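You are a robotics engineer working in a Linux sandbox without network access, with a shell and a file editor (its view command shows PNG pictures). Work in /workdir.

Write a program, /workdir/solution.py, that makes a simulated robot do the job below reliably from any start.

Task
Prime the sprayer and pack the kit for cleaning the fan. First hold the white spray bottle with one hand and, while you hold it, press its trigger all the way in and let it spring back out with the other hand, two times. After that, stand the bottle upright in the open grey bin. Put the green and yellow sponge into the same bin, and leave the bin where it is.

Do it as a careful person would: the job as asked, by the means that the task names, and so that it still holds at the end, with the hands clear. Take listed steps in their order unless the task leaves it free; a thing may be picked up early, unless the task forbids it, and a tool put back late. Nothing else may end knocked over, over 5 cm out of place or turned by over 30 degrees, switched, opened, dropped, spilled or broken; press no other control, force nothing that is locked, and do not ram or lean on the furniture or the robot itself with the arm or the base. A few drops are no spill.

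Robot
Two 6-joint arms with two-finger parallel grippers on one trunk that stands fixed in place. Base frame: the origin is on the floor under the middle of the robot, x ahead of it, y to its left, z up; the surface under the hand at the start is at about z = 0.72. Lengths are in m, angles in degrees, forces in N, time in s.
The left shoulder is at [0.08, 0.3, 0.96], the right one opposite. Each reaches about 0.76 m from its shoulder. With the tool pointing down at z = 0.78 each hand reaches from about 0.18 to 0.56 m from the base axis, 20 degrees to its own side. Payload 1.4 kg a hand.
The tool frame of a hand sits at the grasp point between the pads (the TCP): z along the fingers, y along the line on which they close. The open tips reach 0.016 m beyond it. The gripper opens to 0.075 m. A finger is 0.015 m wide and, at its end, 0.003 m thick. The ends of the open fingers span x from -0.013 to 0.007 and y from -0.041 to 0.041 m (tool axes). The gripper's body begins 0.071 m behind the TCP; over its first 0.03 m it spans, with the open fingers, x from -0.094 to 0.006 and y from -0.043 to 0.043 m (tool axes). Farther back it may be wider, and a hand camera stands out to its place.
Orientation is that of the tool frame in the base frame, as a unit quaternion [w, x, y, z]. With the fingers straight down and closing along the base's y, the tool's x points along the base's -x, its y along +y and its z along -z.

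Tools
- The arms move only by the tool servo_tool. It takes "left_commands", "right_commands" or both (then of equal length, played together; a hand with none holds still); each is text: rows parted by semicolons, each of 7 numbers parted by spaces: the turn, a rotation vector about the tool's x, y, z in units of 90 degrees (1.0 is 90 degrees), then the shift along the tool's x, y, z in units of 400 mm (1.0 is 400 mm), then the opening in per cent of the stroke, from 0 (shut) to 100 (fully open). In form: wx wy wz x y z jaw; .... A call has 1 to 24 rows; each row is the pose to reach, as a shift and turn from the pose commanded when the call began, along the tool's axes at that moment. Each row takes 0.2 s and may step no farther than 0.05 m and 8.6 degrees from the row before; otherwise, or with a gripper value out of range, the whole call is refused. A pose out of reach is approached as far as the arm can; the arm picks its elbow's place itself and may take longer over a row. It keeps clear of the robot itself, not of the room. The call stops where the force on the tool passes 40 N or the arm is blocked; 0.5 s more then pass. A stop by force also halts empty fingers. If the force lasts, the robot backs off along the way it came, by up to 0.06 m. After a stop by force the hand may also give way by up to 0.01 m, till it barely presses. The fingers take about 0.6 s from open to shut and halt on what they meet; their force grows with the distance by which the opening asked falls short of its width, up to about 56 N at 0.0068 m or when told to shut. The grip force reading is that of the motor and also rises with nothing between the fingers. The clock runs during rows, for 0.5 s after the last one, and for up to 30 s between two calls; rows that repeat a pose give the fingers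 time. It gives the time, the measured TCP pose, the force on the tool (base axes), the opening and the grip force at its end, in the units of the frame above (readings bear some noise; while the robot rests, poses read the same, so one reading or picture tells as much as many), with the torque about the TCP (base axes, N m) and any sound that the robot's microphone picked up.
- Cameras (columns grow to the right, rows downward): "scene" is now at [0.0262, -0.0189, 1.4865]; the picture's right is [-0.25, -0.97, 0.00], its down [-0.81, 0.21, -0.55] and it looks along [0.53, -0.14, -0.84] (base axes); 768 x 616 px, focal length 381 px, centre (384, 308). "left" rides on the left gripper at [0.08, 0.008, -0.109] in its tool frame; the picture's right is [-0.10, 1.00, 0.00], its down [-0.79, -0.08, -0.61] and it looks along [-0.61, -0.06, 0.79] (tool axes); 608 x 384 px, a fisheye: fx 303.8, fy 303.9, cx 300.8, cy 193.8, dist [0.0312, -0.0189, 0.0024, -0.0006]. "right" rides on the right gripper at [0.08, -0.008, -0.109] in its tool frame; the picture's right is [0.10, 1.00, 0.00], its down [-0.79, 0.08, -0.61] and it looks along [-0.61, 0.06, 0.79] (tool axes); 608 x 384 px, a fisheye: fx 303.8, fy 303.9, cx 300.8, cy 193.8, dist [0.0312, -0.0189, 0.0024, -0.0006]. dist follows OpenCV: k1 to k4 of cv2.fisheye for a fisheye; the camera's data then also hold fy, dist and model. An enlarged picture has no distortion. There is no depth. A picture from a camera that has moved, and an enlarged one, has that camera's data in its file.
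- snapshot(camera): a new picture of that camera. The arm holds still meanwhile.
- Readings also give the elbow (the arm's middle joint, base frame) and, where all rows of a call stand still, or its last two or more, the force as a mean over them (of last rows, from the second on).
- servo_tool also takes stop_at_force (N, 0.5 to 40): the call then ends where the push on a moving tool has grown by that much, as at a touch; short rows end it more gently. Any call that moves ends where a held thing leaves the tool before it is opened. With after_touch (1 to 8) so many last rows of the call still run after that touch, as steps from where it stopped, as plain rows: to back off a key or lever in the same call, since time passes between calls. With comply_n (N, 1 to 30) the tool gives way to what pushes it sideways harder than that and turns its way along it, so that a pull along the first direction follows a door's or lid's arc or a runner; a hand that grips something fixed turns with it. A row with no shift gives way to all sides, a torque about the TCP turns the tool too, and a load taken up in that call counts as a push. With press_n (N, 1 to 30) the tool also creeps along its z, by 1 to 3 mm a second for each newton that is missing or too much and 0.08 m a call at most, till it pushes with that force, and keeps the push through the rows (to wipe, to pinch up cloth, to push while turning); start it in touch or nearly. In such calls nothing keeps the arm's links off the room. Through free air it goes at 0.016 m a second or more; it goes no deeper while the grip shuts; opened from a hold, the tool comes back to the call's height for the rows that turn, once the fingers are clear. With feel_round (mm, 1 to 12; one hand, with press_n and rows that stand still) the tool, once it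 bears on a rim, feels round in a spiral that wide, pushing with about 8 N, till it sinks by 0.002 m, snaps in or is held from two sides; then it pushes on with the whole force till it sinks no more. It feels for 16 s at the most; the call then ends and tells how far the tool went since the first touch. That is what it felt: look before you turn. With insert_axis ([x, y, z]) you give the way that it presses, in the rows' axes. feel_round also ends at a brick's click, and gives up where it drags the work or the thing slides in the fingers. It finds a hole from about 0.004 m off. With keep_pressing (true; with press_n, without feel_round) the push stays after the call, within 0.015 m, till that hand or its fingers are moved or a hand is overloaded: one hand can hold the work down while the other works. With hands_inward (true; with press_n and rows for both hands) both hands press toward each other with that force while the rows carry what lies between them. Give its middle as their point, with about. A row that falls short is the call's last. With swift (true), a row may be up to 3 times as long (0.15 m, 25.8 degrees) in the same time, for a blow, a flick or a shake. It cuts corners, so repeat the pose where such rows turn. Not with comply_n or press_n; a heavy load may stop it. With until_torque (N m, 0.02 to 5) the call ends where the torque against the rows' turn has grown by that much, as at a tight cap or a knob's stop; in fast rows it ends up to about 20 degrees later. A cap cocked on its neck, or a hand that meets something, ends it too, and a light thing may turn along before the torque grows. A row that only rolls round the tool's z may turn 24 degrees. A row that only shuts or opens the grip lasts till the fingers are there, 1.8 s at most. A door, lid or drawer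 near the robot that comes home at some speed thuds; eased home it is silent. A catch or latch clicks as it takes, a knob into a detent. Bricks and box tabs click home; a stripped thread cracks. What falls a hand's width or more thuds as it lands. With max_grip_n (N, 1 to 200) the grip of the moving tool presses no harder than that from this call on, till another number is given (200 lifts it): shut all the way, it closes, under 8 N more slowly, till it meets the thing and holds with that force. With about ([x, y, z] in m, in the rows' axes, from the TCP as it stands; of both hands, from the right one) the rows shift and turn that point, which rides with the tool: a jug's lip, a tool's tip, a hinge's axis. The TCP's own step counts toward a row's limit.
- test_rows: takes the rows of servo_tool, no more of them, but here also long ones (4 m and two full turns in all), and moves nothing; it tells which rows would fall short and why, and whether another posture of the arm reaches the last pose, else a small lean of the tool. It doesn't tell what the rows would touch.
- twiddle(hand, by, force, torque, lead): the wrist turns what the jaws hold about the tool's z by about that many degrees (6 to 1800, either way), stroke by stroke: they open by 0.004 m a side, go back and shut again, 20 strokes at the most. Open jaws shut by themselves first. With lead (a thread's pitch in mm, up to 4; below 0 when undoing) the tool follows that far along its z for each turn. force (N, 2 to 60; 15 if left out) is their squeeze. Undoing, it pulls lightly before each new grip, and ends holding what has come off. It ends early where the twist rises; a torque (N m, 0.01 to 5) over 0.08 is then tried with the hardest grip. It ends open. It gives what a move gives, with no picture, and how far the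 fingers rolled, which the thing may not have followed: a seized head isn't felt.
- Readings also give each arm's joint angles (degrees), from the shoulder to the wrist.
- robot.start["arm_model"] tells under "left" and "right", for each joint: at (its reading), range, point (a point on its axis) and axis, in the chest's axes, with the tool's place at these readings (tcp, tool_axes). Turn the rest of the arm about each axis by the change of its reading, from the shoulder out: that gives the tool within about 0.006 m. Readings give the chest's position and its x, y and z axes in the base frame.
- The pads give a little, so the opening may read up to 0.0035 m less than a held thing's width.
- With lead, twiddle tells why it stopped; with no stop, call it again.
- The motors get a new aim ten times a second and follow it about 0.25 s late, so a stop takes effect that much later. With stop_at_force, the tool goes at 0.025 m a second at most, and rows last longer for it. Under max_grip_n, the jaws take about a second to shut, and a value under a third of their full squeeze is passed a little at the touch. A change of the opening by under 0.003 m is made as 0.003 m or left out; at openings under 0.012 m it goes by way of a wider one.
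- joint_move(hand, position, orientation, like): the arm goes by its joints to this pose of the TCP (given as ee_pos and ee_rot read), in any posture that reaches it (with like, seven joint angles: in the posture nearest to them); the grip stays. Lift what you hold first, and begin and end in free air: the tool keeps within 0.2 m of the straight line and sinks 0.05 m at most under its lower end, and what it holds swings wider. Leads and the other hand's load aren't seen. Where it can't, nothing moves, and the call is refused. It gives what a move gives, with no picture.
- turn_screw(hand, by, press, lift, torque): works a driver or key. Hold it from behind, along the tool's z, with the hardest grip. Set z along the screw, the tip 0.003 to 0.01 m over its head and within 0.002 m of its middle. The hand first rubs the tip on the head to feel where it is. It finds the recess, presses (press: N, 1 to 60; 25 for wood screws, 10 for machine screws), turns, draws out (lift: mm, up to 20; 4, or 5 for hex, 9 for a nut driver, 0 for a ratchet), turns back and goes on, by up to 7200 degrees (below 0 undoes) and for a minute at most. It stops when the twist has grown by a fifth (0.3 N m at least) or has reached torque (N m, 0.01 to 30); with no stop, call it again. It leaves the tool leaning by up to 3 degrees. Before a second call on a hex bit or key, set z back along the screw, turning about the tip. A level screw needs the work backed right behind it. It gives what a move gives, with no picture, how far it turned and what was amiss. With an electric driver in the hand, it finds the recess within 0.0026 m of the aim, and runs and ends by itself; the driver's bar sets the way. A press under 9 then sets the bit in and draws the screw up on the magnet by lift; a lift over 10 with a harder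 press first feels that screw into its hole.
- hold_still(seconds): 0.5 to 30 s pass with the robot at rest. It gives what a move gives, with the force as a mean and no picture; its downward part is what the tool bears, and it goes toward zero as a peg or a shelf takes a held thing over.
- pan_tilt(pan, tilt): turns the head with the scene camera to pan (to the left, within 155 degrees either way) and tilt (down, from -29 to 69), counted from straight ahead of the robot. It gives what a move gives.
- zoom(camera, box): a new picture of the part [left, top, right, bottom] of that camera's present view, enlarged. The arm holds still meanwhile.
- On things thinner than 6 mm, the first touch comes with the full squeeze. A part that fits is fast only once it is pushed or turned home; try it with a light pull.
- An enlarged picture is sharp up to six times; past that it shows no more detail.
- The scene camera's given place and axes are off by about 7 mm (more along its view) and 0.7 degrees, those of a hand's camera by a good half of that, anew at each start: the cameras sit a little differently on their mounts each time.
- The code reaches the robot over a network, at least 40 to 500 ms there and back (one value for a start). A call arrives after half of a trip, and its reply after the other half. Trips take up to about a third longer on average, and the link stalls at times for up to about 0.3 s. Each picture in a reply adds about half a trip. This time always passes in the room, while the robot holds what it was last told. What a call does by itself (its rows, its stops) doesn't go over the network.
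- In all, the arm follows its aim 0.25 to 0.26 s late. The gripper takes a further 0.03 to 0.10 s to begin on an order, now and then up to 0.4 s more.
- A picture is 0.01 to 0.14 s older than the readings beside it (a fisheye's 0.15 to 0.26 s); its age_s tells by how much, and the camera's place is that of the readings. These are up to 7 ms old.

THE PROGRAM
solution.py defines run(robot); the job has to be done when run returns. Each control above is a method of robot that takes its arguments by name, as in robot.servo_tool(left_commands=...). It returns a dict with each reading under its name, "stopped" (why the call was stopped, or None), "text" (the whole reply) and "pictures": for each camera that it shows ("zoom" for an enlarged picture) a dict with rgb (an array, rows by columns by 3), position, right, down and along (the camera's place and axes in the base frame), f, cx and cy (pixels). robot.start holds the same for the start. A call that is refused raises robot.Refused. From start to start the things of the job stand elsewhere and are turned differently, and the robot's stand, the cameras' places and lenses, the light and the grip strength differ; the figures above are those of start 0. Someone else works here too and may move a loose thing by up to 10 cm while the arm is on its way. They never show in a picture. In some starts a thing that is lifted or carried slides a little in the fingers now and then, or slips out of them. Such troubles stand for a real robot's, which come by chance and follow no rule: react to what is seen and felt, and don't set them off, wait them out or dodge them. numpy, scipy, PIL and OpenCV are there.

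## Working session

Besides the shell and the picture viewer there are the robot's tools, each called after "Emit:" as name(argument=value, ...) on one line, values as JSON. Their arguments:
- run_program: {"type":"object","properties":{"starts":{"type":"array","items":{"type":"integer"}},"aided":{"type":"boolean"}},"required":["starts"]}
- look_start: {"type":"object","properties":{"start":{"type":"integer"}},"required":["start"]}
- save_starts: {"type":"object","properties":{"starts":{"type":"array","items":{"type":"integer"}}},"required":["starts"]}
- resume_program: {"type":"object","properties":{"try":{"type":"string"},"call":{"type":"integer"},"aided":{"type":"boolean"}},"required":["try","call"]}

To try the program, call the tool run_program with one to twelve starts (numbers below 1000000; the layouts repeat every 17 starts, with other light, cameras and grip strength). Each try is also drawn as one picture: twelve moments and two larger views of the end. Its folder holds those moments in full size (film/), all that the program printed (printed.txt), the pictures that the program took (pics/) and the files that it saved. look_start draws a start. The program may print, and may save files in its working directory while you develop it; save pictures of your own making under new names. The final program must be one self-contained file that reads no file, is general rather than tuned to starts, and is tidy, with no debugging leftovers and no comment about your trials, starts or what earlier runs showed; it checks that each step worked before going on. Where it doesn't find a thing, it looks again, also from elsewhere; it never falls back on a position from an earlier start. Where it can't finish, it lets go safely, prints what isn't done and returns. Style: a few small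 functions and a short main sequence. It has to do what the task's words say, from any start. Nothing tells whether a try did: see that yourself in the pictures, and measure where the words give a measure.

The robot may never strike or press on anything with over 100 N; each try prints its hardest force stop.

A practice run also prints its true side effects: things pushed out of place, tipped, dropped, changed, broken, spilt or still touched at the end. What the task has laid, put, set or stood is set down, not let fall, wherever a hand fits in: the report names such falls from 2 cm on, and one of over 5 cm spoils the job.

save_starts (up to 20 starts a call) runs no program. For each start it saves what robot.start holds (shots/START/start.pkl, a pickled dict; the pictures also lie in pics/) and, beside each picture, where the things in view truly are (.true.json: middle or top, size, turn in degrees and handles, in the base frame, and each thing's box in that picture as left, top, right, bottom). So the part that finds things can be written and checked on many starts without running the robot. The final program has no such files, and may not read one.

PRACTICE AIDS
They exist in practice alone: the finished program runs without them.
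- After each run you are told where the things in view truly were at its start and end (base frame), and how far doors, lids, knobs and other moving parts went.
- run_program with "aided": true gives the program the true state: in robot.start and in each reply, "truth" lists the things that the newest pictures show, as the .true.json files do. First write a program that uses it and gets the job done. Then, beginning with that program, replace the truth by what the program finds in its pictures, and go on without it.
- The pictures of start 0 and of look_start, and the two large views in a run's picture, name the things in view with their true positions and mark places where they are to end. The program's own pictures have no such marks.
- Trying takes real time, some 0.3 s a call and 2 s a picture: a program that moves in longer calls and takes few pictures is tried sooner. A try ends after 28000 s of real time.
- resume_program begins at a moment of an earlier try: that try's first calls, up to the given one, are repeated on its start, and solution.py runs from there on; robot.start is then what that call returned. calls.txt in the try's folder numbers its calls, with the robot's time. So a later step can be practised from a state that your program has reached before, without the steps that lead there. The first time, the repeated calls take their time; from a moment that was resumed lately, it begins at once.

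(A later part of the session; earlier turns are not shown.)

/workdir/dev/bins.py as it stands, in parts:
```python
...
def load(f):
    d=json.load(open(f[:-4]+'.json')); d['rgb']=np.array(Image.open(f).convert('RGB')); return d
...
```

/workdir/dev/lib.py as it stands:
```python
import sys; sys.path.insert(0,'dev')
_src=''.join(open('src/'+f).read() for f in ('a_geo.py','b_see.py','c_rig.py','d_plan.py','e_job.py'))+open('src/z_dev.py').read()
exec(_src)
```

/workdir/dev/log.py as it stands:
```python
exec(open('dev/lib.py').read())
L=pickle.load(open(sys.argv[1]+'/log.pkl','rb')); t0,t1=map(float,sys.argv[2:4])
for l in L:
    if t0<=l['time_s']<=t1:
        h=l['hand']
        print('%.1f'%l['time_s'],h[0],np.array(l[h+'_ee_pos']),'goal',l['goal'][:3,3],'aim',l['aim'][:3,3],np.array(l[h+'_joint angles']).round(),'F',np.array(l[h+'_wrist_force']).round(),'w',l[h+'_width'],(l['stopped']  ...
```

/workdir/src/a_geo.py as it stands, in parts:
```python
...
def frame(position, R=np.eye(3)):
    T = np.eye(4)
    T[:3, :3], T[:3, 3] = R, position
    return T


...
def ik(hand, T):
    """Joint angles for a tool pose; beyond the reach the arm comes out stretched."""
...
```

Emit:
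run_program(starts=[15,0,3,4], aided=true)

```text
start 15: the program ran to its end; ended at 165 s after 102 calls; force stops 0; side effects: none; picture: runs/027_start15/film.png
truly, at the start (base frame, m): spray bottle middle [0.47, 0.154, 0.855], turned 8.0 degrees; spray bottle trigger middle [0.433, 0.148, 0.945], turned to -0.0 degrees (shut 0.0, open 20.0); parts bin middle [0.449, -0.24, 0.784], turned -90.0 degrees; sponge middle [0.469, -0.042, 0.736]; pivot nut middle [0.65, 0.121, 0.723], turned -70.0 degrees; pivot bolt middle [0.633, 0.089, 0.725], turned -93.0 degrees; swing cord toggle middle [0.711, -0.2, 0.725], turned -98.0 degrees; speed knob middle [0.626, 0.05, 0.737], turned -50.0 degrees; cross-head screwdriver middle [0.775, -0.144, 0.733], turned 93.0 degrees; mains cord middle [0.75, -0.179, 0.732]
truly, at the end (base frame, m): spray bottle middle [0.49, -0.258, 0.86], turned 2.0 degrees; spray bottle trigger middle [0.454, -0.261, 0.95], turned to -0.0 degrees (shut 0.0, open 20.0); parts bin middle [0.45, -0.24, 0.783], turned -90.0 degrees; sponge middle [0.392, -0.239, 0.741]
truly, parts that move: spray bottle trigger turns from 0 (shut) to 20 (open) degrees: -0 at the start, -0 to 20 on the way, -0 at the end; fan rotor turns from 0 (shut) to 360 (open) degrees: 0 at the start, 0 to 0 on the way, 0 at the end
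Done: the sprayer is primed and stands in the bin with the sponge.

start 0: the program ran to its end; ended at 213 s after 129 calls; force stops 0; side effects: none; picture: runs/027_start0/film.png
truly, at the start (base frame, m): spray bottle middle [0.621, 0.105, 0.855], turned 15.0 degrees; spray bottle trigger middle [0.585, 0.096, 0.945], turned to -0.0 degrees (shut 0.0, open 20.0); parts bin middle [0.549, -0.34, 0.784], turned -90.0 degrees; sponge middle [0.431, -0.112, 0.736]; speed knob middle [0.726, -0.05, 0.737], turned -50.0 degrees
truly, at the end (base frame, m): spray bottle middle [0.593, -0.323, 0.86], turned 177.0 degrees; spray bottle trigger middle [0.628, -0.325, 0.951], turned to -0.0 degrees (shut 0.0, open 20.0); parts bin middle [0.546, -0.337, 0.783], turned -91.0 degrees; sponge middle [0.488, -0.324, 0.74]
truly, parts that move: spray bottle trigger turns from 0 (shut) to 20 (open) degrees: -0 at the start, -0 to 20 on the way, -0 at the end; fan rotor turns from 0 (shut) to 360 (open) degrees: 0 at the start, 0 to 0 on the way, 0 at the end; light switch rocker turns from -7 (shut) to 7 (open) degrees: 7 at the start, 7 to 7 on the way, 7 at the end; clamp screw turns from 0 (shut) to 1440 (open) degrees: 720 at the start, 720 to 720 on the way, 720 at the end
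Done: the sprayer is primed and stands in the bin with the sponge.

start 3: the program ran to its end; ended at 165 s after 104 calls; force stops 0; side effects: none; picture: runs/027_start3/film.png
truly, at the start (base frame, m): spray bottle middle [0.57, 0.006, 0.855], turned -83.0 degrees; spray bottle trigger middle [0.565, 0.043, 0.945], turned to -0.0 degrees (shut 0.0, open 20.0); parts bin middle [0.549, -0.34, 0.784], turned -90.0 degrees; sponge middle [0.471, -0.113, 0.736]; speed knob middle [0.726, -0.05, 0.737], turned -50.0 degrees
truly, at the end (base frame, m): spray bottle middle [0.586, -0.337, 0.859], turned -178.0 degrees; spray bottle trigger middle [0.623, -0.336, 0.95], turned to -0.0 degrees (shut 0.0, open 20.0); parts bin middle [0.545, -0.338, 0.783], turned -90.0 degrees; sponge middle [0.482, -0.33, 0.741]
truly, parts that move: spray bottle trigger turns from 0 (shut) to 20 (open) degrees: -0 at the start, -0 to 20 on the way, -0 at the end; fan rotor turns from 0 (shut) to 360 (open) degrees: 0 at the start, 0 to 0 on the way, 0 at the end; light switch rocker turns from -7 (shut) to 7 (open) degrees: 7 at the start, 7 to 7 on the way, 7 at the end; clamp screw turns from 0 (shut) to 1440 (open) degrees: 720 at the start, 720 to 720 on the way, 720 at the end
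Done: the sprayer is primed and stands in the bin with the sponge.

start 4: the program ran to its end; ended at 178 s after 106 calls; force stops 0; side effects: none; picture: runs/027_start4/film.png
truly, at the start (base frame, m): spray bottle middle [0.463, 0.221, 0.855], turned 86.0 degrees; spray bottle trigger middle [0.46, 0.184, 0.945], turned to -0.0 degrees (shut 0.0, open 20.0); parts bin middle [0.449, -0.24, 0.784], turned -90.0 degrees; sponge middle [0.361, 0.074, 0.736]; swing cord toggle middle [0.711, -0.2, 0.725], turned -98.0 degrees; cross-head screwdriver middle [0.775, -0.144, 0.733], turned 93.0 degrees; mains cord middle [0.75, -0.179, 0.732]; pivot nut middle [0.65, 0.121, 0.723], turned -70.0 degrees; pivot bolt middle [0.633, 0.089, 0.725], turned -93.0 degrees; speed knob middle [0.626, 0.05, 0.737], turned -50.0 degrees
truly, at the end (base frame, m): spray bottle middle [0.486, -0.228, 0.859], turned 174.0 degrees; spray bottle trigger middle [0.523, -0.232, 0.949], turned to -0.0 degrees (shut 0.0, open 20.0); parts bin middle [0.444, -0.235, 0.782], turned -93.0 degrees; sponge middle [0.383, -0.222, 0.74]
truly, parts that move: spray bottle trigger turns from 0 (shut) to 20 (open) degrees: -0 at the start, -0 to 20 on the way, -0 at the end; fan rotor turns from 0 (shut) to 360 (open) degrees: 0 at the start, 0 to 0 on the way, 0 at the end; clamp screw turns from 0 (shut) to 1440 (open) degrees: 720 at the start, 720 to 720 on the way, 720 at the end
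Done: the sprayer is primed and stands in the bin with the sponge.
```

Emit:
run_program(starts=[17,18,19,20,21,22,23,24,25,26,27,28], aided=true)

```text
start 17: the program ran to its end; ended at 210 s after 128 calls; force stops 0; side effects: none; picture: runs/028_start17/film.png
truly, at the start (base frame, m): spray bottle middle [0.621, 0.105, 0.855], turned 15.0 degrees; spray bottle trigger middle [0.585, 0.096, 0.945], turned to -0.0 degrees (shut 0.0, open 20.0); parts bin middle [0.549, -0.34, 0.784], turned -90.0 degrees; sponge middle [0.431, -0.112, 0.736]; speed knob middle [0.726, -0.05, 0.737], turned -50.0 degrees
truly, at the end (base frame, m): spray bottle middle [0.593, -0.32, 0.86], turned 179.0 degrees; spray bottle trigger middle [0.627, -0.321, 0.951], turned to -0.0 degrees (shut 0.0, open 20.0); parts bin middle [0.543, -0.339, 0.782], turned -90.0 degrees; sponge middle [0.494, -0.326, 0.74]
truly, parts that move: spray bottle trigger turns from 0 (shut) to 20 (open) degrees: -0 at the start, -0 to 20 on the way, -0 at the end; fan rotor turns from 0 (shut) to 360 (open) degrees: 0 at the start, 0 to 0 on the way, 0 at the end; light switch rocker turns from -7 (shut) to 7 (open) degrees: 7 at the start, 7 to 7 on the way, 7 at the end
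Done: the sprayer is primed and stands in the bin with the sponge.

start 18: the program ran to its end; ended at 165 s after 106 calls; force stops 0; side effects: none; picture: runs/028_start18/film.png
truly, at the start (base frame, m): spray bottle middle [0.55, 0.149, 0.855], turned 161.0 degrees; spray bottle trigger middle [0.585, 0.137, 0.945], turned to -0.0 degrees (shut 0.0, open 20.0); parts bin middle [0.549, -0.29, 0.784], turned -90.0 degrees; sponge middle [0.524, -0.109, 0.736]
truly, at the end (base frame, m): spray bottle middle [0.584, -0.266, 0.859], turned -3.0 degrees; spray bottle trigger middle [0.547, -0.265, 0.95], turned to -0.0 degrees (shut 0.0, open 20.0); parts bin middle [0.55, -0.29, 0.783], turned -90.0 degrees; sponge middle [0.486, -0.288, 0.741]
truly, parts that move: spray bottle trigger turns from 0 (shut) to 20 (open) degrees: -0 at the start, -0 to 20 on the way, -0 at the end; fan rotor turns from 0 (shut) to 360 (open) degrees: 0 at the start, 0 to 0 on the way, 0 at the end; light switch rocker turns from -7 (shut) to 7 (open) degrees: 7 at the start, 7 to 7 on the way, 7 at the end
Done: the sprayer is primed and stands in the bin with the sponge.

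start 19: the program ran to its end; ended at 112 s after 84 calls; force stops 0; side effects: none; picture: runs/028_start19/film.png
truly, at the start (base frame, m): spray bottle middle [0.37, 0.361, 0.855], turned 100.0 degrees; spray bottle trigger middle [0.377, 0.324, 0.945], turned to -0.0 degrees (shut 0.0, open 20.0); parts bin middle [0.399, -0.14, 0.784], turned -90.0 degrees; sponge middle [0.31, 0.106, 0.736]; pivot nut middle [0.6, 0.221, 0.723], turned -70.0 degrees; pivot bolt middle [0.583, 0.189, 0.725], turned -93.0 degrees; speed knob middle [0.576, 0.15, 0.737], turned -50.0 degrees; swing cord toggle middle [0.661, -0.1, 0.725], turned -98.0 degrees; cross-head screwdriver middle [0.725, -0.044, 0.733], turned 93.0 degrees; mains cord middle [0.7, -0.079, 0.732]; front guard middle [0.793, 0.229, 0.93], turned 18.0 degrees; fan rotor middle [0.815, 0.228, 0.899], turned to 0.0 degrees (shut 0.0, open 360.0)
truly, at the end (base frame, m): spray bottle middle [0.49, 0.079, 0.855], turned -92.0 degrees; spray bottle trigger middle [0.491, 0.116, 0.945], turned to -0.0 degrees (shut 0.0, open 20.0); parts bin middle [0.399, -0.14, 0.784], turned -90.0 degrees; sponge middle [0.31, 0.106, 0.736]; front guard middle [0.793, 0.229, 0.93], turned 18.0 degrees; speed knob middle [0.576, 0.15, 0.737], turned -50.0 degrees; pivot bolt middle [0.583, 0.189, 0.725], turned -93.0 degrees; pivot nut middle [0.6, 0.221, 0.723], turned -70.0 degrees; fan rotor middle [0.815, 0.228, 0.899], turned to 0.0 degrees (shut 0.0, open 360.0); clamp screw middle [0.809, 0.008, 0.949], turned to 720.0 degrees (shut 0.0, open 1440.0)
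truly, parts that move: spray bottle trigger turns from 0 (shut) to 20 (open) degrees: -0 at the start, -0 to -0 on the way, -0 at the end; fan rotor turns from 0 (shut) to 360 (open) degrees: 0 at the start, 0 to 0 on the way, 0 at the end; clamp screw turns from 0 (shut) to 1440 (open) degrees: 720 at the start, 720 to 720 on the way, 720 at the end
Not done: the sprayer is not primed, the bottle is not seen in the bin, the sponge is not seen in the bin (last trouble: the left hand is caught).

start 20: the program ran to its end; ended at 167 s after 108 calls; force stops 0; side effects: none; picture: runs/028_start20/film.png
truly, at the start (base frame, m): spray bottle middle [0.57, 0.006, 0.855], turned -83.0 degrees; spray bottle trigger middle [0.565, 0.043, 0.945], turned to -0.0 degrees (shut 0.0, open 20.0); parts bin middle [0.549, -0.34, 0.784], turned -90.0 degrees; sponge middle [0.471, -0.113, 0.736]; speed knob middle [0.726, -0.05, 0.737], turned -50.0 degrees
truly, at the end (base frame, m): spray bottle middle [0.594, -0.348, 0.86], turned 2.0 degrees; spray bottle trigger middle [0.555, -0.35, 0.95], turned to -0.0 degrees (shut 0.0, open 20.0); parts bin middle [0.555, -0.339, 0.783], turned -90.0 degrees; sponge middle [0.497, -0.331, 0.741]
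truly, parts that move: spray bottle trigger turns from 0 (shut) to 20 (open) degrees: -0 at the start, -0 to 20 on the way, -0 at the end; fan rotor turns from 0 (shut) to 360 (open) degrees: 0 at the start, 0 to 0 on the way, 0 at the end
Done: the sprayer is primed and stands in the bin with the sponge.

start 21: the program ran to its end; ended at 226 s after 127 calls; force stops 0; side effects: none; picture: runs/028_start21/film.png
truly, at the start (base frame, m): spray bottle middle [0.463, 0.221, 0.855], turned 86.0 degrees; spray bottle trigger middle [0.46, 0.184, 0.945], turned to -0.0 degrees (shut 0.0, open 20.0); parts bin middle [0.449, -0.24, 0.784], turned -90.0 degrees; sponge middle [0.361, 0.074, 0.736]; swing cord toggle middle [0.711, -0.2, 0.725], turned -98.0 degrees; cross-head screwdriver middle [0.775, -0.144, 0.733], turned 93.0 degrees; mains cord middle [0.75, -0.179, 0.732]; pivot nut middle [0.65, 0.121, 0.723], turned -70.0 degrees; pivot bolt middle [0.633, 0.089, 0.725], turned -93.0 degrees; speed knob middle [0.626, 0.05, 0.737], turned -50.0 degrees
truly, at the end (base frame, m): spray bottle middle [0.488, -0.199, 0.861], turned -24.0 degrees; spray bottle trigger middle [0.449, -0.182, 0.949], turned to -0.0 degrees (shut 0.0, open 20.0); parts bin middle [0.447, -0.234, 0.783], turned -93.0 degrees; sponge middle [0.383, -0.221, 0.74]
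truly, parts that move: spray bottle trigger turns from 0 (shut) to 20 (open) degrees: -0 at the start, -0 to 20 on the way, -0 at the end; fan rotor turns from 0 (shut) to 360 (open) degrees: 0 at the start, 0 to 0 on the way, 0 at the end; clamp screw turns from 0 (shut) to 1440 (open) degrees: 720 at the start, 720 to 720 on the way, 720 at the end
Done: the sprayer is primed and stands in the bin with the sponge.

start 22: the program ran to its end; ended at 224 s after 147 calls; force stops 0; side effects: none; picture: runs/028_start22/film.png
truly, at the start (base frame, m): spray bottle middle [0.567, 0.289, 0.855], turned 27.0 degrees; spray bottle trigger middle [0.534, 0.272, 0.945], turned to -0.0 degrees (shut 0.0, open 20.0); parts bin middle [0.599, -0.19, 0.784], turned -90.0 degrees; sponge middle [0.502, 0.03, 0.736]
truly, at the end (base frame, m): spray bottle middle [0.628, -0.211, 0.861], turned 3.0 degrees; spray bottle trigger middle [0.592, -0.216, 0.951], turned to -0.0 degrees (shut 0.0, open 20.0); parts bin middle [0.599, -0.189, 0.785], turned -90.0 degrees; sponge middle [0.533, -0.196, 0.749]
truly, parts that move: spray bottle trigger turns from 0 (shut) to 20 (open) degrees: -0 at the start, -0 to 20 on the way, -0 at the end; clamp screw turns from 0 (shut) to 1440 (open) degrees: 720 at the start, 720 to 720 on the way, 720 at the end
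Done: the sprayer is primed and stands in the bin with the sponge.

start 23: the program ran to its end; ended at 138 s after 84 calls; force stops 0; side effects: none; picture: runs/028_start23/film.png
truly, at the start (base frame, m): spray bottle middle [0.323, 0.23, 0.855], turned 14.0 degrees; spray bottle trigger middle [0.287, 0.221, 0.945], turned to -0.0 degrees (shut 0.0, open 20.0); parts bin middle [0.449, -0.24, 0.784], turned -90.0 degrees; sponge middle [0.459, 0.088, 0.736]; pivot nut middle [0.65, 0.121, 0.723], turned -70.0 degrees; pivot bolt middle [0.633, 0.089, 0.725], turned -93.0 degrees; swing cord toggle middle [0.711, -0.2, 0.725], turned -98.0 degrees; speed knob middle [0.626, 0.05, 0.737], turned -50.0 degrees; cross-head screwdriver middle [0.775, -0.144, 0.733], turned 93.0 degrees; mains cord middle [0.75, -0.179, 0.732]
truly, at the end (base frame, m): spray bottle middle [0.477, -0.242, 0.859], turned -1.0 degrees; spray bottle trigger middle [0.441, -0.241, 0.949], turned to -0.0 degrees (shut 0.0, open 20.0); parts bin middle [0.446, -0.237, 0.783], turned -90.0 degrees; sponge middle [0.382, -0.225, 0.748]
truly, parts that move: spray bottle trigger turns from 0 (shut) to 20 (open) degrees: -0 at the start, -0 to 20 on the way, -0 at the end; fan rotor turns from 0 (shut) to 360 (open) degrees: 0 at the start, 0 to 0 on the way, 0 at the end
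Done: the sprayer is primed and stands in the bin with the sponge.

start 24: the program ran to its end; ended at 337 s after 197 calls; force stops 0; side effects: sponge was let fall 4 cm into its place; picture: runs/028_start24/film.png
truly, at the start (base frame, m): spray bottle middle [0.547, 0.263, 0.855], turned 46.0 degrees; spray bottle trigger middle [0.522, 0.237, 0.945], turned to -0.0 degrees (shut 0.0, open 20.0); parts bin middle [0.549, -0.14, 0.784], turned -90.0 degrees; sponge middle [0.545, 0.121, 0.736]; pivot bolt middle [0.733, 0.189, 0.725], turned -93.0 degrees; speed knob middle [0.726, 0.15, 0.737], turned -50.0 degrees
truly, at the end (base frame, m): spray bottle middle [0.593, -0.165, 0.859], turned 5.0 degrees; spray bottle trigger middle [0.557, -0.169, 0.95], turned to -0.0 degrees (shut 0.0, open 20.0); parts bin middle [0.549, -0.146, 0.783], turned -87.0 degrees; sponge middle [0.518, -0.114, 0.741]
truly, parts that move: spray bottle trigger turns from 0 (shut) to 20 (open) degrees: -0 at the start, -0 to 20 on the way, -0 at the end; fan rotor turns from 0 (shut) to 360 (open) degrees: 0 at the start, 0 to 0 on the way, 0 at the end
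Done: the sprayer is primed and stands in the bin with the sponge.

start 25: the program ran to its end; ended at 345 s after 261 calls; force stops 0; side effects: sponge is still touched; picture: runs/028_start25/film.png
truly, at the start (base frame, m): spray bottle middle [0.511, 0.343, 0.855], turned 68.0 degrees; spray bottle trigger middle [0.497, 0.309, 0.945], turned to -0.0 degrees (shut 0.0, open 20.0); parts bin middle [0.449, -0.19, 0.784], turned -90.0 degrees; sponge middle [0.352, 0.034, 0.736]; swing cord toggle middle [0.711, -0.15, 0.725], turned -98.0 degrees; pivot bolt middle [0.633, 0.139, 0.725], turned -93.0 degrees; pivot nut middle [0.65, 0.171, 0.723], turned -70.0 degrees; speed knob middle [0.626, 0.1, 0.737], turned -50.0 degrees; cross-head screwdriver middle [0.775, -0.094, 0.733], turned 93.0 degrees; mains cord middle [0.75, -0.129, 0.732]
truly, at the end (base frame, m): spray bottle middle [0.505, -0.18, 0.862], turned -180.0 degrees; spray bottle trigger middle [0.534, -0.18, 0.954], turned to -0.0 degrees (shut 0.0, open 20.0); parts bin middle [0.453, -0.189, 0.782], turned -89.0 degrees; sponge middle [0.243, 0.5, 1.084]
truly, parts that move: spray bottle trigger turns from 0 (shut) to 20 (open) degrees: -0 at the start, -0 to 20 on the way, -0 at the end; fan rotor turns from 0 (shut) to 360 (open) degrees: 0 at the start, 0 to 0 on the way, 0 at the end; clamp screw turns from 0 (shut) to 1440 (open) degrees: 720 at the start, 720 to 720 on the way, 720 at the end
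Not done: the sponge is not seen in the bin (last trouble: the sponge is not to be seen standing on the table).

start 26: the program ran to its end; ended at 257 s after 144 calls; force stops 0; side effects: none; picture: runs/028_start26/film.png
truly, at the start (base frame, m): spray bottle middle [0.382, 0.317, 0.855], turned -71.0 degrees; spray bottle trigger middle [0.37, 0.352, 0.945], turned to -0.0 degrees (shut 0.0, open 20.0); parts bin middle [0.449, -0.14, 0.784], turned -90.0 degrees; sponge middle [0.37, 0.018, 0.736]; pivot nut middle [0.65, 0.221, 0.723], turned -70.0 degrees; pivot bolt middle [0.633, 0.189, 0.725], turned -93.0 degrees; speed knob middle [0.626, 0.15, 0.737], turned -50.0 degrees; front guard middle [0.843, 0.229, 0.93], turned 18.0 degrees; fan rotor middle [0.865, 0.228, 0.899], turned to 0.0 degrees (shut 0.0, open 360.0); cross-head screwdriver middle [0.775, -0.044, 0.733], turned 93.0 degrees
truly, at the end (base frame, m): spray bottle middle [0.482, -0.137, 0.859], turned 0.0 degrees; spray bottle trigger middle [0.446, -0.136, 0.949], turned to -0.0 degrees (shut 0.0, open 20.0); parts bin middle [0.446, -0.135, 0.782], turned -92.0 degrees; sponge middle [0.384, -0.129, 0.74]
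truly, parts that move: spray bottle trigger turns from 0 (shut) to 20 (open) degrees: -0 at the start, -0 to 20 on the way, -0 at the end; fan rotor turns from 0 (shut) to 360 (open) degrees: 0 at the start, 0 to 0 on the way, 0 at the end; clamp screw turns from 0 (shut) to 1440 (open) degrees: 720 at the start, 720 to 720 on the way, 720 at the end
Done: the sprayer is primed and stands in the bin with the sponge.

start 27: the program ran to its end; ended at 187 s after 126 calls; force stops 0; side effects: none; picture: runs/028_start27/film.png
truly, at the start (base frame, m): spray bottle middle [0.49, 0.332, 0.855], turned 47.0 degrees; spray bottle trigger middle [0.465, 0.305, 0.945], turned to -0.0 degrees (shut 0.0, open 20.0); parts bin middle [0.549, -0.19, 0.784], turned -90.0 degrees; sponge middle [0.491, 0.002, 0.736]
truly, at the end (base frame, m): spray bottle middle [0.591, -0.197, 0.862], turned -1.0 degrees; spray bottle trigger middle [0.549, -0.199, 0.949], turned to -0.0 degrees (shut 0.0, open 20.0); parts bin middle [0.55, -0.19, 0.783], turned -90.0 degrees; sponge middle [0.497, -0.188, 0.741]
truly, parts that move: spray bottle trigger turns from 0 (shut) to 20 (open) degrees: -0 at the start, -0 to 20 on the way, -0 at the end
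Done: the sprayer is primed and stands in the bin with the sponge.

start 28: the program ran to its end; ended at 193 s after 108 calls; force stops 0; side effects: none; picture: runs/028_start28/film.png
truly, at the start (base frame, m): spray bottle middle [0.59, 0.284, 0.855], turned 135.0 degrees; spray bottle trigger middle [0.616, 0.259, 0.945], turned to -0.0 degrees (shut 0.0, open 20.0); parts bin middle [0.499, -0.24, 0.784], turned -90.0 degrees; sponge middle [0.457, -0.015, 0.736]; pivot nut middle [0.7, 0.121, 0.723], turned -70.0 degrees; pivot bolt middle [0.683, 0.089, 0.725], turned -93.0 degrees; speed knob middle [0.676, 0.05, 0.737], turned -50.0 degrees; swing cord toggle middle [0.761, -0.2, 0.725], turned -98.0 degrees; cross-head screwdriver middle [0.825, -0.144, 0.733], turned 93.0 degrees; mains cord middle [0.8, -0.179, 0.732]
truly, at the end (base frame, m): spray bottle middle [0.54, -0.225, 0.862], turned 178.0 degrees; spray bottle trigger middle [0.571, -0.227, 0.954], turned to -0.0 degrees (shut 0.0, open 20.0); parts bin middle [0.499, -0.24, 0.783], turned -90.0 degrees; sponge middle [0.439, -0.235, 0.741]
truly, parts that move: spray bottle trigger turns from 0 (shut) to 20 (open) degrees: -0 at the start, -0 to 20 on the way, -0 at the end; fan rotor turns from 0 (shut) to 360 (open) degrees: 0 at the start, 0 to 0 on the way, 0 at the end; clamp screw turns from 0 (shut) to 1440 (open) degrees: 720 at the start, 720 to 720 on the way, 720 at the end
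Done: the sprayer is primed and stands in the bin with the sponge.
```

```bash
cd /workdir; cut -c1-190 runs/028_start19/notes.txt | head -40; python dev/log.py runs/028_start19 60 85 | cut -c1-300
```

```text
  5.1 mount left [ 3.4  2.7 -5.8] 0.90
 10.6 mount right [0.  1.9 0.8] 0.94
 10.6 locate bottle [0.354 0.362] -83 0.81 vs truth [-16.  -5.   0.] -3
 10.6 locate sponge [0.294 0.102] 163 0.98 vs truth [-16.  -4.   0.] 0
 10.6 locate bin [ 0.385 -0.141] 1 0.90 vs truth [-14.  -1.   0.] 1
 10.6 final grip bottle inf pitch 30
 10.6 relay bottle left pitch 45 twist -34 [0.452 0.061] 90
 22.3 sight left bottle [31. 11. -2.] [ 1.  -1.2  4.8] 0.88 vs truth [15.  6. -2.] 2
 24.3 mount left [ 2.9  2.7 -5.7] 0.93
 24.3 sight left bottle [-3. -1.  0.] [ 1.6 -1.3 -0.7] 0.90 vs truth [12.  6. -2.] 2
 28.6 close left [0.381 0.373 0.97 ] err [ 0.  1. -2.] lead 3 w 0.0749 0.1
 30.4 shut left [0.387 0.372 0.97 ] err [ 6. -0. -1.] lead 8 w 0.024 51.0
 30.4       truth bottle [0.375, 0.357, 0.855] [0.72, 0.991] tilt 1 yaw -115 trig -0.0
 40.7 carried left [0.479 0.073 1.003] err [-0.  2.  7.] lead 36 w 0.024 50.8
 40.7       truth bottle [0.487, 0.086, 0.872] [0.734, 1.011] tilt 3 yaw 88 trig -0.0
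 44.0 down left [0.478 0.072 0.984] err [-1.  1. 17.] lead 17 w 0.024 51.1
 44.0       truth bottle [0.486, 0.086, 0.857] [0.718, 0.995] tilt 3 yaw 88 trig -0.0
 45.5 open left [0.479 0.072 0.986] err [-0.  1.  2.] lead 2 w 0.0749 0.1
 45.5       truth bottle [0.49, 0.079, 0.855] [0.72, 0.99] tilt 0 yaw 88 trig -0.0
 47.6 STOP left left hand out of reach, approached as far as the arm can
 48.5 STOP left left hand out of reach, approached as far as the arm can
 49.3 STOP left left hand out of reach, approached as far as the arm can
 49.3 TROUBLE the left hand is caught
 52.9 STOP left left hand out of reach, approached as far as the arm can
 53.7 STOP left left hand out of reach, approached as far as the arm can
 53.7 TROUBLE the left hand is caught
 57.4 STOP left left hand out of reach, approached as far as the arm can
 58.2 STOP left left hand out of reach, approached as far as the arm can
 58.2 TROUBLE the left hand is caught
 61.8 STOP left left hand out of reach, approached as far as the arm can
 62.6 STOP left left hand out of reach, approached as far as the arm can
 62.6 TROUBLE the left hand is caught
 66.3 STOP left left hand out of reach, approached as far as the arm can
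 67.1 STOP left left hand out of reach, approached as far as the arm can
 67.1 TROUBLE the left hand is caught
 70.7 STOP left left hand out of reach, approached as far as the arm can
 71.5 STOP left left hand out of reach, approached as far as the arm can
 71.5 TROUBLE the left hand is caught
 75.1 STOP left left hand out of reach, approached as far as the arm can
 76.0 STOP left left hand out of reach, approached as far as the arm can
61.0 l [0.477 0.147 1.051] goal [0.477 0.147 1.051] aim [0.477 0.147 1.051] [  9.  35.   0.  47.  88.  46. -76.] F [ 5. -0.  1.] w 0.0749  []
61.8 l [0.477 0.149 1.052] goal [0.24 0.48 1.1 ] aim [0.259 0.46  1.1  ] [  9.  35.   0.  47.  88.  46. -76.] F [-0. -2. -2.] w 0.0749  ['left hand out of reach, approached as far as the arm can']
62.6 l [0.474 0.151 1.056] goal [0.24 0.48 1.1 ] aim [0.259 0.46  1.1  ] [  9.  33.   0.  48.  87.  46. -76.] F [ 8. -1.  3.] w 0.0749  ['left hand out of reach, approached as far as the arm can']
64.0 l [0.474 0.152 1.056] goal [0.474 0.151 1.056] aim [0.474 0.152 1.056] [  9.  33.   0.  48.  87.  46. -76.] F [ 3. -1.  1.] w 0.0749  []
65.4 l [0.474 0.152 1.056] goal [0.474 0.151 1.056] aim [0.474 0.152 1.056] [  9.  33.   0.  48.  87.  46. -76.] F [ 5. -0.  1.] w 0.0749  []
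66.3 l [0.474 0.154 1.056] goal [0.24 0.48 1.1 ] aim [0.257 0.462 1.1  ] [  8.  33.   0.  48.  88.  46. -76.] F [ 6. -1.  1.] w 0.0749  ['left hand out of reach, approached as far as the arm can']
67.1 l [0.474 0.156 1.059] goal [0.24 0.48 1.1 ] aim [0.255 0.464 1.1  ] [  8.  33.   0.  48.  88.  46. -76.] F [10. -0.  5.] w 0.0749  ['left hand out of reach, approached as far as the arm can']
68.5 l [0.473 0.157 1.059] goal [0.474 0.156 1.059] aim [0.474 0.156 1.059] [  8.  33.   0.  48.  88.  46. -76.] F [ 7. -0.  3.] w 0.0749  []
69.9 l [0.473 0.157 1.059] goal [0.474 0.156 1.059] aim [0.474 0.156 1.059] [  8.  33.   0.  48.  88.  46. -76.] F [ 5. -1.  2.] w 0.0749  []
70.7 l [0.474 0.159 1.06 ] goal [0.24 0.48 1.1 ] aim [0.255 0.464 1.1  ] [  8.  33.   0.  48.  88.  46. -77.] F [-1. -1. -3.] w 0.0749  ['left hand out of reach, approached as far as the arm can']
71.5 l [0.471 0.161 1.063] goal [0.24 0.48 1.1 ] aim [0.255 0.464 1.1  ] [  7.  32.   0.  49.  88.  46. -77.] F [10.  0.  5.] w 0.0749  ['left hand out of reach, approached as far as the arm can']
72.9 l [0.471 0.162 1.063] goal [0.471 0.161 1.063] aim [0.472 0.161 1.063] [  7.  32.   0.  49.  88.  46. -77.] F [ 6. -0.  2.] w 0.0749  []
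74.3 l [0.47  0.162 1.062] goal [0.471 0.161 1.063] aim [0.472 0.161 1.063] [  7.  32.   0.  49.  88.  46. -77.] F [ 0. -1. -1.] w 0.0749  []
75.1 l [0.471 0.163 1.063] goal [0.24 0.48 1.1 ] aim [0.24 0.48 1.1 ] [  7.  32.   0.  49.  88.  46. -77.] F [ 0. -2. -2.] w 0.0749  ['left hand out of reach, approached as far as the arm can']
76.0 l [0.468 0.166 1.065] goal [0.24 0.48 1.1 ] aim [0.24 0.48 1.1 ] [  7.  30.   0.  51.  88.  46. -77.] F [-5. -2. -5.] w 0.0749  ['left hand out of reach, approached as far as the arm can']
77.3 l [0.468 0.166 1.066] goal [0.468 0.166 1.065] aim [0.468 0.166 1.065] [  7.  30.   0.  50.  88.  46. -77.] F [-2. -1. -2.] w 0.0749  []
78.7 l [0.468 0.166 1.066] goal [0.468 0.166 1.065] aim [0.468 0.166 1.065] [  7.  30.   0.  50.  88.  46. -77.] F [-2. -0. -2.] w 0.0749  []
79.6 l [0.468 0.168 1.068] goal [0.24 0.48 1.1 ] aim [0.24 0.48 1.1 ] [  6.  30.   0.  50.  88.  46. -77.] F [ 4. -1.  1.] w 0.0749  ['left hand out of reach, approached as far as the arm can']
80.4 l [0.467 0.17  1.069] goal [0.24 0.48 1.1 ] aim [0.24 0.48 1.1 ] [  6.  30.   0.  51.  87.  46. -77.] F [-2. -1. -1.] w 0.0749  ['left hand out of reach, approached as far as the arm can']
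81.8 l [0.467 0.17  1.069] goal [0.467 0.17  1.069] aim [0.467 0.17  1.069] [  6.  30.   0.  51.  88.  46. -77.] F [ 3. -2.  1.] w 0.0749  []
83.2 l [0.467 0.17  1.069] goal [0.467 0.17  1.069] aim [0.467 0.17  1.069] [  6.  30.   0.  51.  88.  46. -77.] F [3. 0. 0.] w 0.0749  []
84.0 l [0.467 0.172 1.07 ] goal [0.24 0.48 1.1 ] aim [0.24 0.48 1.1 ] [  6.  30.   0.  51.  88.  46. -77.] F [-2. -1. -2.] w 0.0749  ['left hand out of reach, approached as far as the arm can']
84.9 l [0.466 0.174 1.072] goal [0.24 0.48 1.1 ] aim [0.24 0.48 1.1 ] [  6.  29.   0.  51.  88.  46. -78.] F [ 5. -0.  3.] w 0.0749  ['left hand out of reach, approached as far as the arm can']
```

View /workdir/runs/028_start19/film.png

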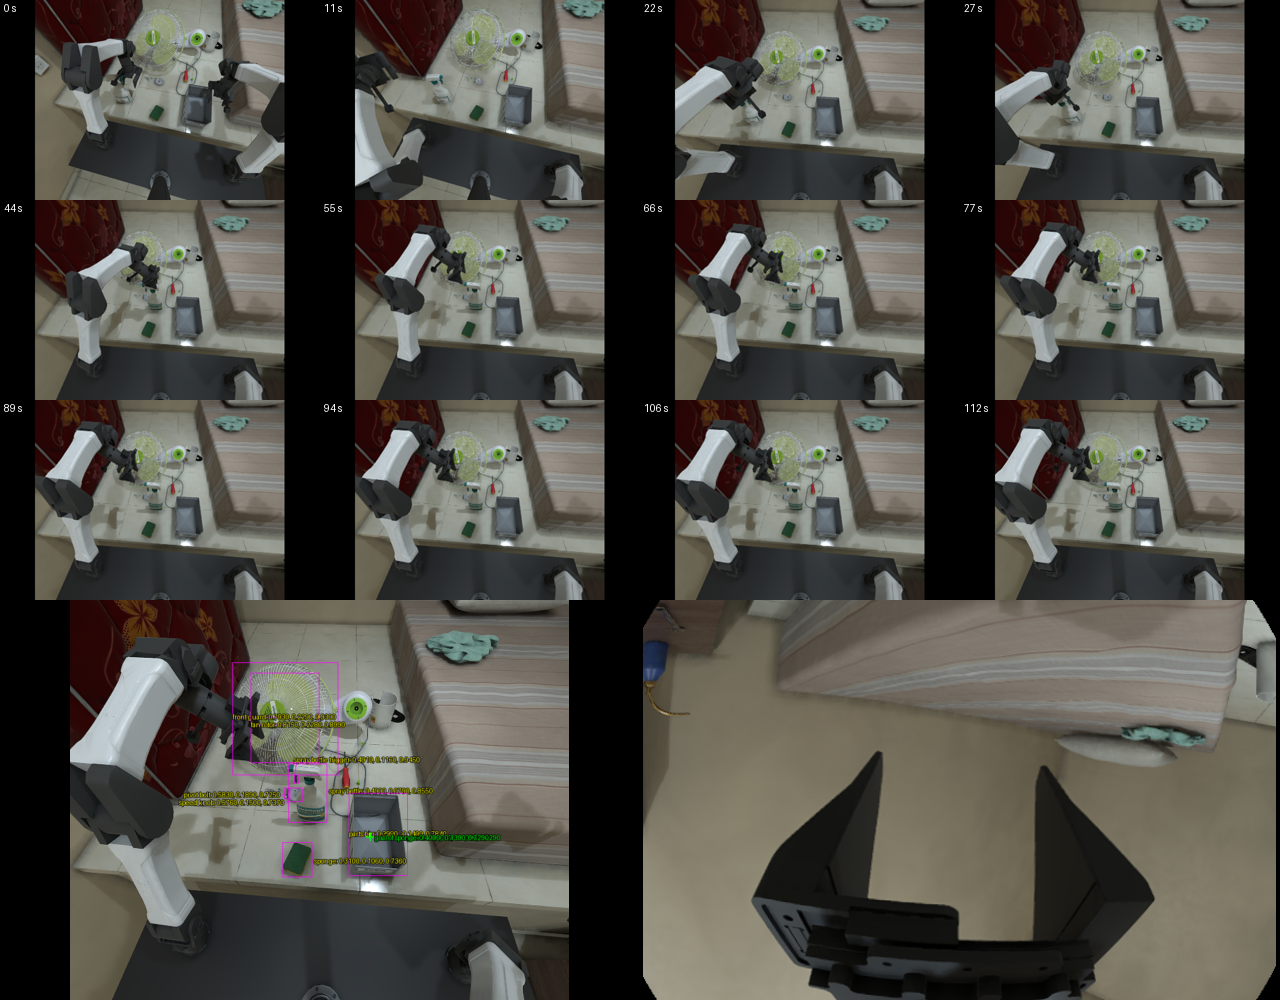

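```bash
cd /workdir; python - <<'E'
exec(open('/workdir/dev/lib.py').read())
import glob
s=pickle.load(open(sorted(glob.glob('shots/*/start.pkl'))[0],'rb'))
print([j['range'] for j in s['arm_model']['left']['joints']] if 'joints' in s['arm_model']['left'] else s['arm_model']['left'])
Q=[];D=[]
for d in sorted(glob.glob('/workdir/runs/02[125-9]*/log.pkl')):
    L=pickle.load(open(d,'rb'))
    for l in L:
        h=l['hand']
        if not any('reach' in k for k in l) and not l['stopped'] and '028_start19' not in d: Q.append(ik(h,l['aim']))
        w,x,y,z=l[h+'_ee_rot']; T=frame(l[h+'_ee_pos'],Rotation.from_quat([x,y,z,w]).as_matrix())
        D.append(ik(h,T)[3]-l[h+'_joint angles'][4])
Q=np.array(Q); print(np.sort(Q,0)[:5].round(1)); print(np.sort(Q,0)[-5:].round(1)); print(np.percentile(D,[0,5,50,95,100]))
L=pickle.load(open('runs/028_start19/log.pkl','rb'))
for l in L:
    if 45<l['time_s']<55: print(l['time_s'],l['left_joint angles'],[l[k] for k in l if 'reach' in k])
E
```

```text
{'at': [0.0, 26.67, 0.0, 93.15, 59.95, 90.25, -0.24], 'range': [[-148.0, 173.0], [-88.0, 118.0], [0.0, 0.0], [2.0, 175.0], [-88.0, 88.0], [2.0, 178.0], [-118.0, 118.0]], 'point': [[0.06, 0.3, -0.0409], [0.08, 0.3, 0.0], [0.08, 0.3, 0.0], [0.1985, 0.3, 0.2359], [0.4409, 0.2999, 0.1661], [0.4807, 0.3, 0.0923], [0.4413, 0.3001, 0.0568]], 'axis': [[0.0, 0.0, -1.0], [0.0001, 1.0, 0.0], [0.0, 0.0, 0.0], [0.0001, 1.0, 0.0], [0.0001, 1.0, 0.0], [1.0, -0.0001, 0.0039], [-0.0039, -0.0043, 1.0]], 'slides': [False, False, False, False, False, False, False], 'tcp': [0.3978, 0.3009, -0.0744], 'tool_axes': [[-1.0, 0.0043, -0.0038], [0.0043, 1.0, 0.0043], [0.0039, 0.0043, -1.0]]}
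[[ -70.7  -45.    19.2  -84.7  -73.8 -102.9]
 [ -70.7  -43.2   19.2  -84.2  -73.8 -102.8]
 [ -69.6  -43.2   19.2  -83.8  -72.3 -102.8]
 [ -69.6  -43.2   19.2  -83.2  -72.3 -102.8]
 [ -68.9  -43.2   19.2  -82.2  -69.9 -102.7]]
[[ 76.1  77.3 157.4  81.8  68.5 101.3]
 [ 76.7  77.3 159.3  82.3  69.1 102.1]
 [ 77.8  77.5 160.4  83.7  69.1 102.1]
 [ 81.4  77.8 163.1  84.2  70.8 102.1]
 [ 81.4  77.8 163.3  84.9  70.8 102.1]]
[-0.786 -0.179 -0.003  0.178  2.087]
45.5 [18.7, 34.1, 0.0, 63.6, 64.3, 48.2, -64.1] []
47.6 [10.9, 36.8, 0.0, 45.2, 87.0, 46.6, -74.5] ['row 6 (row 6: joint 4 at its end (1 is at the shoulder); short by 0.01 m and 0.0 degrees)']
48.5 [10.7, 36.7, 0.0, 44.9, 87.3, 46.6, -74.7] ['row 1 (row 1: joint 4 at its end (1 is at the shoulder); short by 0.007 m and 0.0 degrees)']
49.3 [10.3, 36.6, 0.0, 45.0, 87.4, 46.6, -75.0] ['row 1 (row 1: joint 4 at its end (1 is at the shoulder); short by 0.007 m and 0.0 degrees)']
50.7 [10.3, 36.6, 0.0, 45.0, 87.4, 46.6, -75.0] []
52.0 [10.3, 36.6, 0.0, 45.0, 87.4, 46.6, -75.0] []
52.9 [10.1, 36.5, 0.0, 44.8, 87.4, 46.6, -75.3] ['row 1 (row 1: joint 4 at its end (1 is at the shoulder); short by 0.007 m and 0.0 degrees)']
53.7 [9.8, 36.0, 0.0, 45.1, 87.4, 46.6, -75.6] ['row 1 (row 1: joint 4 at its end (1 is at the shoulder); short by 0.007 m and 0.0 degrees)']
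```

```bash
cd /workdir; awk '$1>150' runs/028_start24/notes.txt | cut -c1-170; echo; awk '$1>130 && $1<230' runs/028_start25/notes.txt | cut -c1-170 | head -60
```

```text
152.8 shut left [0.542 0.126 0.734] err [-2.  2. -2.] lead 4 w 0.0583 3.5
152.8       truth sponge [0.545, 0.124, 0.736] 0.752 tilt None yaw -176 trig -0.0
156.1 carried left [0.528 0.112 0.765] err [-0.  1.  4.] lead 4 w 0.0583 2.7
156.1       truth sponge [0.532, 0.115, 0.767] 0.783 tilt None yaw -149 trig -0.0
159.7 down left [0.529 0.111 0.737] err [ 2. -1.  5.] lead 6 w 0.0583 3.3
159.7       truth sponge [0.534, 0.113, 0.739] 0.755 tilt None yaw -149 trig -0.0
161.6 open left [0.529 0.111 0.737] err [ 1. -1.  0.] lead 1 w 0.075 0.1
161.6       truth sponge [0.534, 0.113, 0.736] 0.752 tilt None yaw -150 trig -0.0
170.7 locate bottle [ 0.591 -0.163] -178 0.86 vs truth [-2. -1. -4.] -1
170.7 locate sponge [0.523 0.118] 31 0.96 vs truth [-11.   5.   0.] 1
170.7 locate bin [ 0.542 -0.136] 1 0.83 vs truth [-8.  4.  0.] 1
170.7 final grip sponge 0.000 pitch 53
181.0 sight right sponge [ 14. -22. -16.] [ 0.6  4.4 -3.4] 0.98 vs truth [  4. -17. -16.] -2
183.3 sight right sponge [ 4.  3. -0.] [ 1.2  5.4 -0.4] 0.94 vs truth [  8. -14. -16.] -3
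188.1 close right [0.541 0.099 0.728] err [-0. -0.  1.] lead 7 w 0.075 0.1
191.3 shut right [0.543 0.1   0.728] err [1. 1. 1.] lead 7 w 0.0583 3.1
191.3       truth sponge [0.536, 0.108, 0.736] 0.752 tilt None yaw -151 trig -0.0
191.3 TROUBLE the right arm cannot go that way
194.4 down right [0.542 0.101 0.728] err [1. 2. 5.] lead 5 w 0.0583 2.7
194.4       truth sponge [0.536, 0.109, 0.736] 0.752 tilt None yaw -151 trig -0.0
196.3 open right [0.542 0.101 0.728] err [0. 2. 0.] lead 2 w 0.075 0.0
196.3       truth sponge [0.536, 0.109, 0.736] 0.752 tilt None yaw -150 trig -0.0
209.2 locate bottle [ 0.592 -0.163] -178 0.86 vs truth [-2. -1. -4.] -1
209.2 locate sponge [0.526 0.115] 30 0.95 vs truth [-10.   6.  -0.] 0
209.2 locate bin [ 0.541 -0.136] 1 0.83 vs truth [-9.  4.  0.] 1
209.2 final grip sponge 0.000 pitch 53
219.5 sight right sponge [ 14. -23. -16.] [ 0.5  4.5 -3.4] 0.97 vs truth [  4. -17. -16.] -3
221.9 sight right sponge [3. 4. 0.] [1.2 5.3 0.5] 0.94 vs truth [  7. -13. -16.] -3
226.7 close right [0.543 0.095 0.728] err [-0. -0.  0.] lead 6 w 0.075 0.1
229.8 shut right [0.543 0.096 0.728] err [0. 0. 0.] lead 7 w 0.0583 3.4
229.8       truth sponge [0.538, 0.105, 0.736] 0.752 tilt None yaw -150 trig -0.0
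229.8 TROUBLE the right arm cannot go that way
232.8 down right [0.543 0.097 0.728] err [0. 1. 5.] lead 5 w 0.0583 3.6
232.8       truth sponge [0.539, 0.106, 0.736] 0.752 tilt None yaw -151 trig -0.0
234.7 open right [0.544 0.097 0.728] err [1. 1. 0.] lead 1 w 0.075 0.0
234.7       truth sponge [0.539, 0.106, 0.736] 0.752 tilt None yaw -151 trig -0.0
247.7 locate bottle [ 0.592 -0.163] -178 0.86 vs truth [-2. -1. -4.] -1
247.7 locate sponge [0.528 0.111] 32 0.96 vs truth [-10.   6.  -0.] 1
247.7 locate bin [ 0.541 -0.136] 1 0.83 vs truth [-9.  4.  0.] 1
247.7 final grip sponge 0.000 pitch 53
258.0 sight right sponge [ 14. -22. -16.] [ 0.5  4.5 -3.3] 0.98 vs truth [  4. -17. -16.] -3
260.3 sight right sponge [ 4.  3. -1.] [ 0.9  5.6 -0.2] 0.94 vs truth [  8. -13. -17.] -3
265.1 close right [0.546 0.092 0.728] err [-0.  0.  2.] lead 7 w 0.075 0.0
268.2 shut right [0.547 0.092 0.728] err [ 1. -0.  2.] lead 7 w 0.0583 3.9
268.2       truth sponge [0.541, 0.101, 0.736] 0.752 tilt None yaw -149 trig -0.0
268.2 TROUBLE the right arm cannot go that way
271.3 down right [0.546 0.093 0.728] err [1. 1. 6.] lead 6 w 0.0583 3.0
271.3       truth sponge [0.541, 0.102, 0.736] 0.752 tilt None yaw -149 trig -0.0
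273.2 open right [0.546 0.093 0.728] err [0. 1. 0.] lead 1 w 0.075 0.0
273.2       truth sponge [0.541, 0.102, 0.736] 0.752 tilt None yaw -150 trig -0.0
286.1 locate bottle [ 0.592 -0.163] -178 0.87 vs truth [-2. -1. -4.] -1
286.1 locate sponge [0.531 0.107] 31 0.96 vs truth [-10.   5.   0.] 1
286.1 locate bin [ 0.542 -0.136] 1 0.83 vs truth [-8.  4.  0.] 1
286.1 final grip sponge 0.000 pitch 53
296.6 sight right sponge [ 14. -22. -16.] [ 0.5  4.9 -3.4] 0.98 vs truth [  3. -17. -16.] -3
298.9 sight right sponge [ 4.  3. -1.] [ 1.1  5.5 -0.1] 0.94 vs truth [  8. -13. -17.] -3
303.7 close right [0.549 0.088 0.727] err [ 0. -1.  1.] lead 7 w 0.075 0.0
306.8 shut right [0.549 0.088 0.727] err [ 1. -1.  1.] lead 7 w 0.0583 3.6
306.8       truth sponge [0.544, 0.097, 0.736] 0.752 tilt None yaw -150 trig -0.0
314.9 carried right [ 0.493 -0.154  0.795] err [-8. -1. -1.] lead 8 w 0.0539 5.2
314.9       truth sponge [0.492, -0.148, 0.806] 0.823 tilt None yaw -177 trig -0.0
323.0 down right [ 0.51  -0.15   0.736] err [9. 4. 8.] lead 7 w 0.0536 5.2
323.0       truth sponge [0.507, -0.144, 0.752] 0.786 tilt None yaw -179 trig -0.0
324.8 open right [ 0.511 -0.15   0.737] err [9. 4. 0.] lead 7 w 0.0747 0.1
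324.8       truth sponge [0.501, -0.141, 0.762] 0.799 tilt None yaw 175 trig -0.0
334.7 locate bottle [ 0.597 -0.166] -176 0.87 vs truth [-2. -1. -4.] -1
334.7 locate sponge [ 0.512 -0.117] -0 0.81 vs truth [-6. -3. -5.] -7
334.7 locate bin [ 0.54  -0.142] 3 0.78 vs truth [-9.  4.  0.] 0

134.2 locate bottle [ 0.502 -0.193] -1 0.74 vs truth [  3. -13.  -7.] -1
134.2 locate sponge [0.349 0.028] 156 0.95 vs truth [-3. -6.  0.] -0
134.2 locate bin [ 0.452 -0.196] 1 0.79 vs truth [-1. -7.  0.] -0
134.2 final grip sponge inf pitch 53
134.2 relay sponge left pitch 85 twist 0 [0.397 0.027] 45
148.7 sight left sponge [ 3. 17.  2.] [-1.4 -1.7 -0.3] 0.97 vs truth [ 0. 11.  2.] -1
150.5 sight left sponge [-0. -2. -2.] [-0.2 -0.6  0.1] 0.96 vs truth [-0.  9. -0.] -0
154.8 close left [0.352 0.042 0.744] err [-0. -1.  1.] lead 7 w 0.075 0.1
157.8 shut left [0.352 0.042 0.743] err [ 0. -1. -0.] lead 6 w 0.0583 3.6
157.8       truth sponge [0.353, 0.037, 0.736] 0.752 tilt None yaw 156 trig -0.0
165.2 carried left [0.402 0.04  0.774] err [ 2. -3.  7.] lead 8 w 0.0583 3.4
165.2       truth sponge [0.394, 0.033, 0.768] 0.787 tilt None yaw -134 trig -0.0
168.6 down left [0.401 0.04  0.745] err [ 2. -2.  6.] lead 7 w 0.0583 3.2
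168.6       truth sponge [0.394, 0.034, 0.739] 0.757 tilt None yaw -134 trig -0.0
170.2 open left [0.399 0.042 0.745] err [-0.  0.  0.] lead 0 w 0.075 0.0
170.2       truth sponge [0.394, 0.034, 0.736] 0.752 tilt None yaw -135 trig -0.0
180.9 locate bottle [ 0.502 -0.193] -1 0.74 vs truth [  3. -13.  -7.] -1
180.9 locate sponge [0.405 0.015] 49 0.97 vs truth [-2. -6.  0.] -0
180.9 locate bin [ 0.451 -0.197] 0 0.80 vs truth [-2. -8.  0.] -1
180.9 final grip sponge 0.026 pitch 53
180.9 relay sponge left pitch 85 twist 0 [0.397 0.027] 45
199.2 sight left sponge [ 1. 13.  1.] [ 1.3  2.2 -1. ] 0.97 vs truth [-1.  7.  1.] -1
201.0 sight left sponge [ 1. -2. -1.] [ 0.7  1.9 -0. ] 0.97 vs truth [-1.  5. -1.] -1
205.3 close left [0.407 0.027 0.743] err [1. 0. 1.] lead 8 w 0.075 0.1
208.5 shut left [0.406 0.027 0.741] err [-0.  1. -2.] lead 5 w 0.0583 3.5
208.5       truth sponge [0.404, 0.024, 0.736] 0.752 tilt None yaw -130 trig -0.0
210.5 carried left [0.4   0.037 0.77 ] err [ 1. -2.  3.] lead 4 w 0.0583 3.0
210.5       truth sponge [0.397, 0.033, 0.765] 0.781 tilt None yaw -134 trig -0.0
213.9 down left [0.401 0.036 0.745] err [ 2. -3.  7.] lead 8 w 0.0583 3.3
213.9       truth sponge [0.398, 0.032, 0.74] 0.757 tilt None yaw -134 trig -0.0
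215.5 open left [0.397 0.039 0.744] err [-1.  0. -1.] lead 2 w 0.075 0.0
215.5       truth sponge [0.398, 0.033, 0.736] 0.752 tilt None yaw -134 trig -0.0
224.4 locate bottle [ 0.502 -0.193] -1 0.74 vs truth [  2. -13.  -7.] -1
224.4 locate sponge [0.366 0.446] 66 0.96 vs truth [-2. -5.  0.] -0
224.4 locate bin [ 0.452 -0.197] 1 0.80 vs truth [-1. -8.  0.] -0
224.4 final grip sponge inf pitch 53
224.4 relay sponge left pitch 65 twist 0 [0.367 0.227] -90
```

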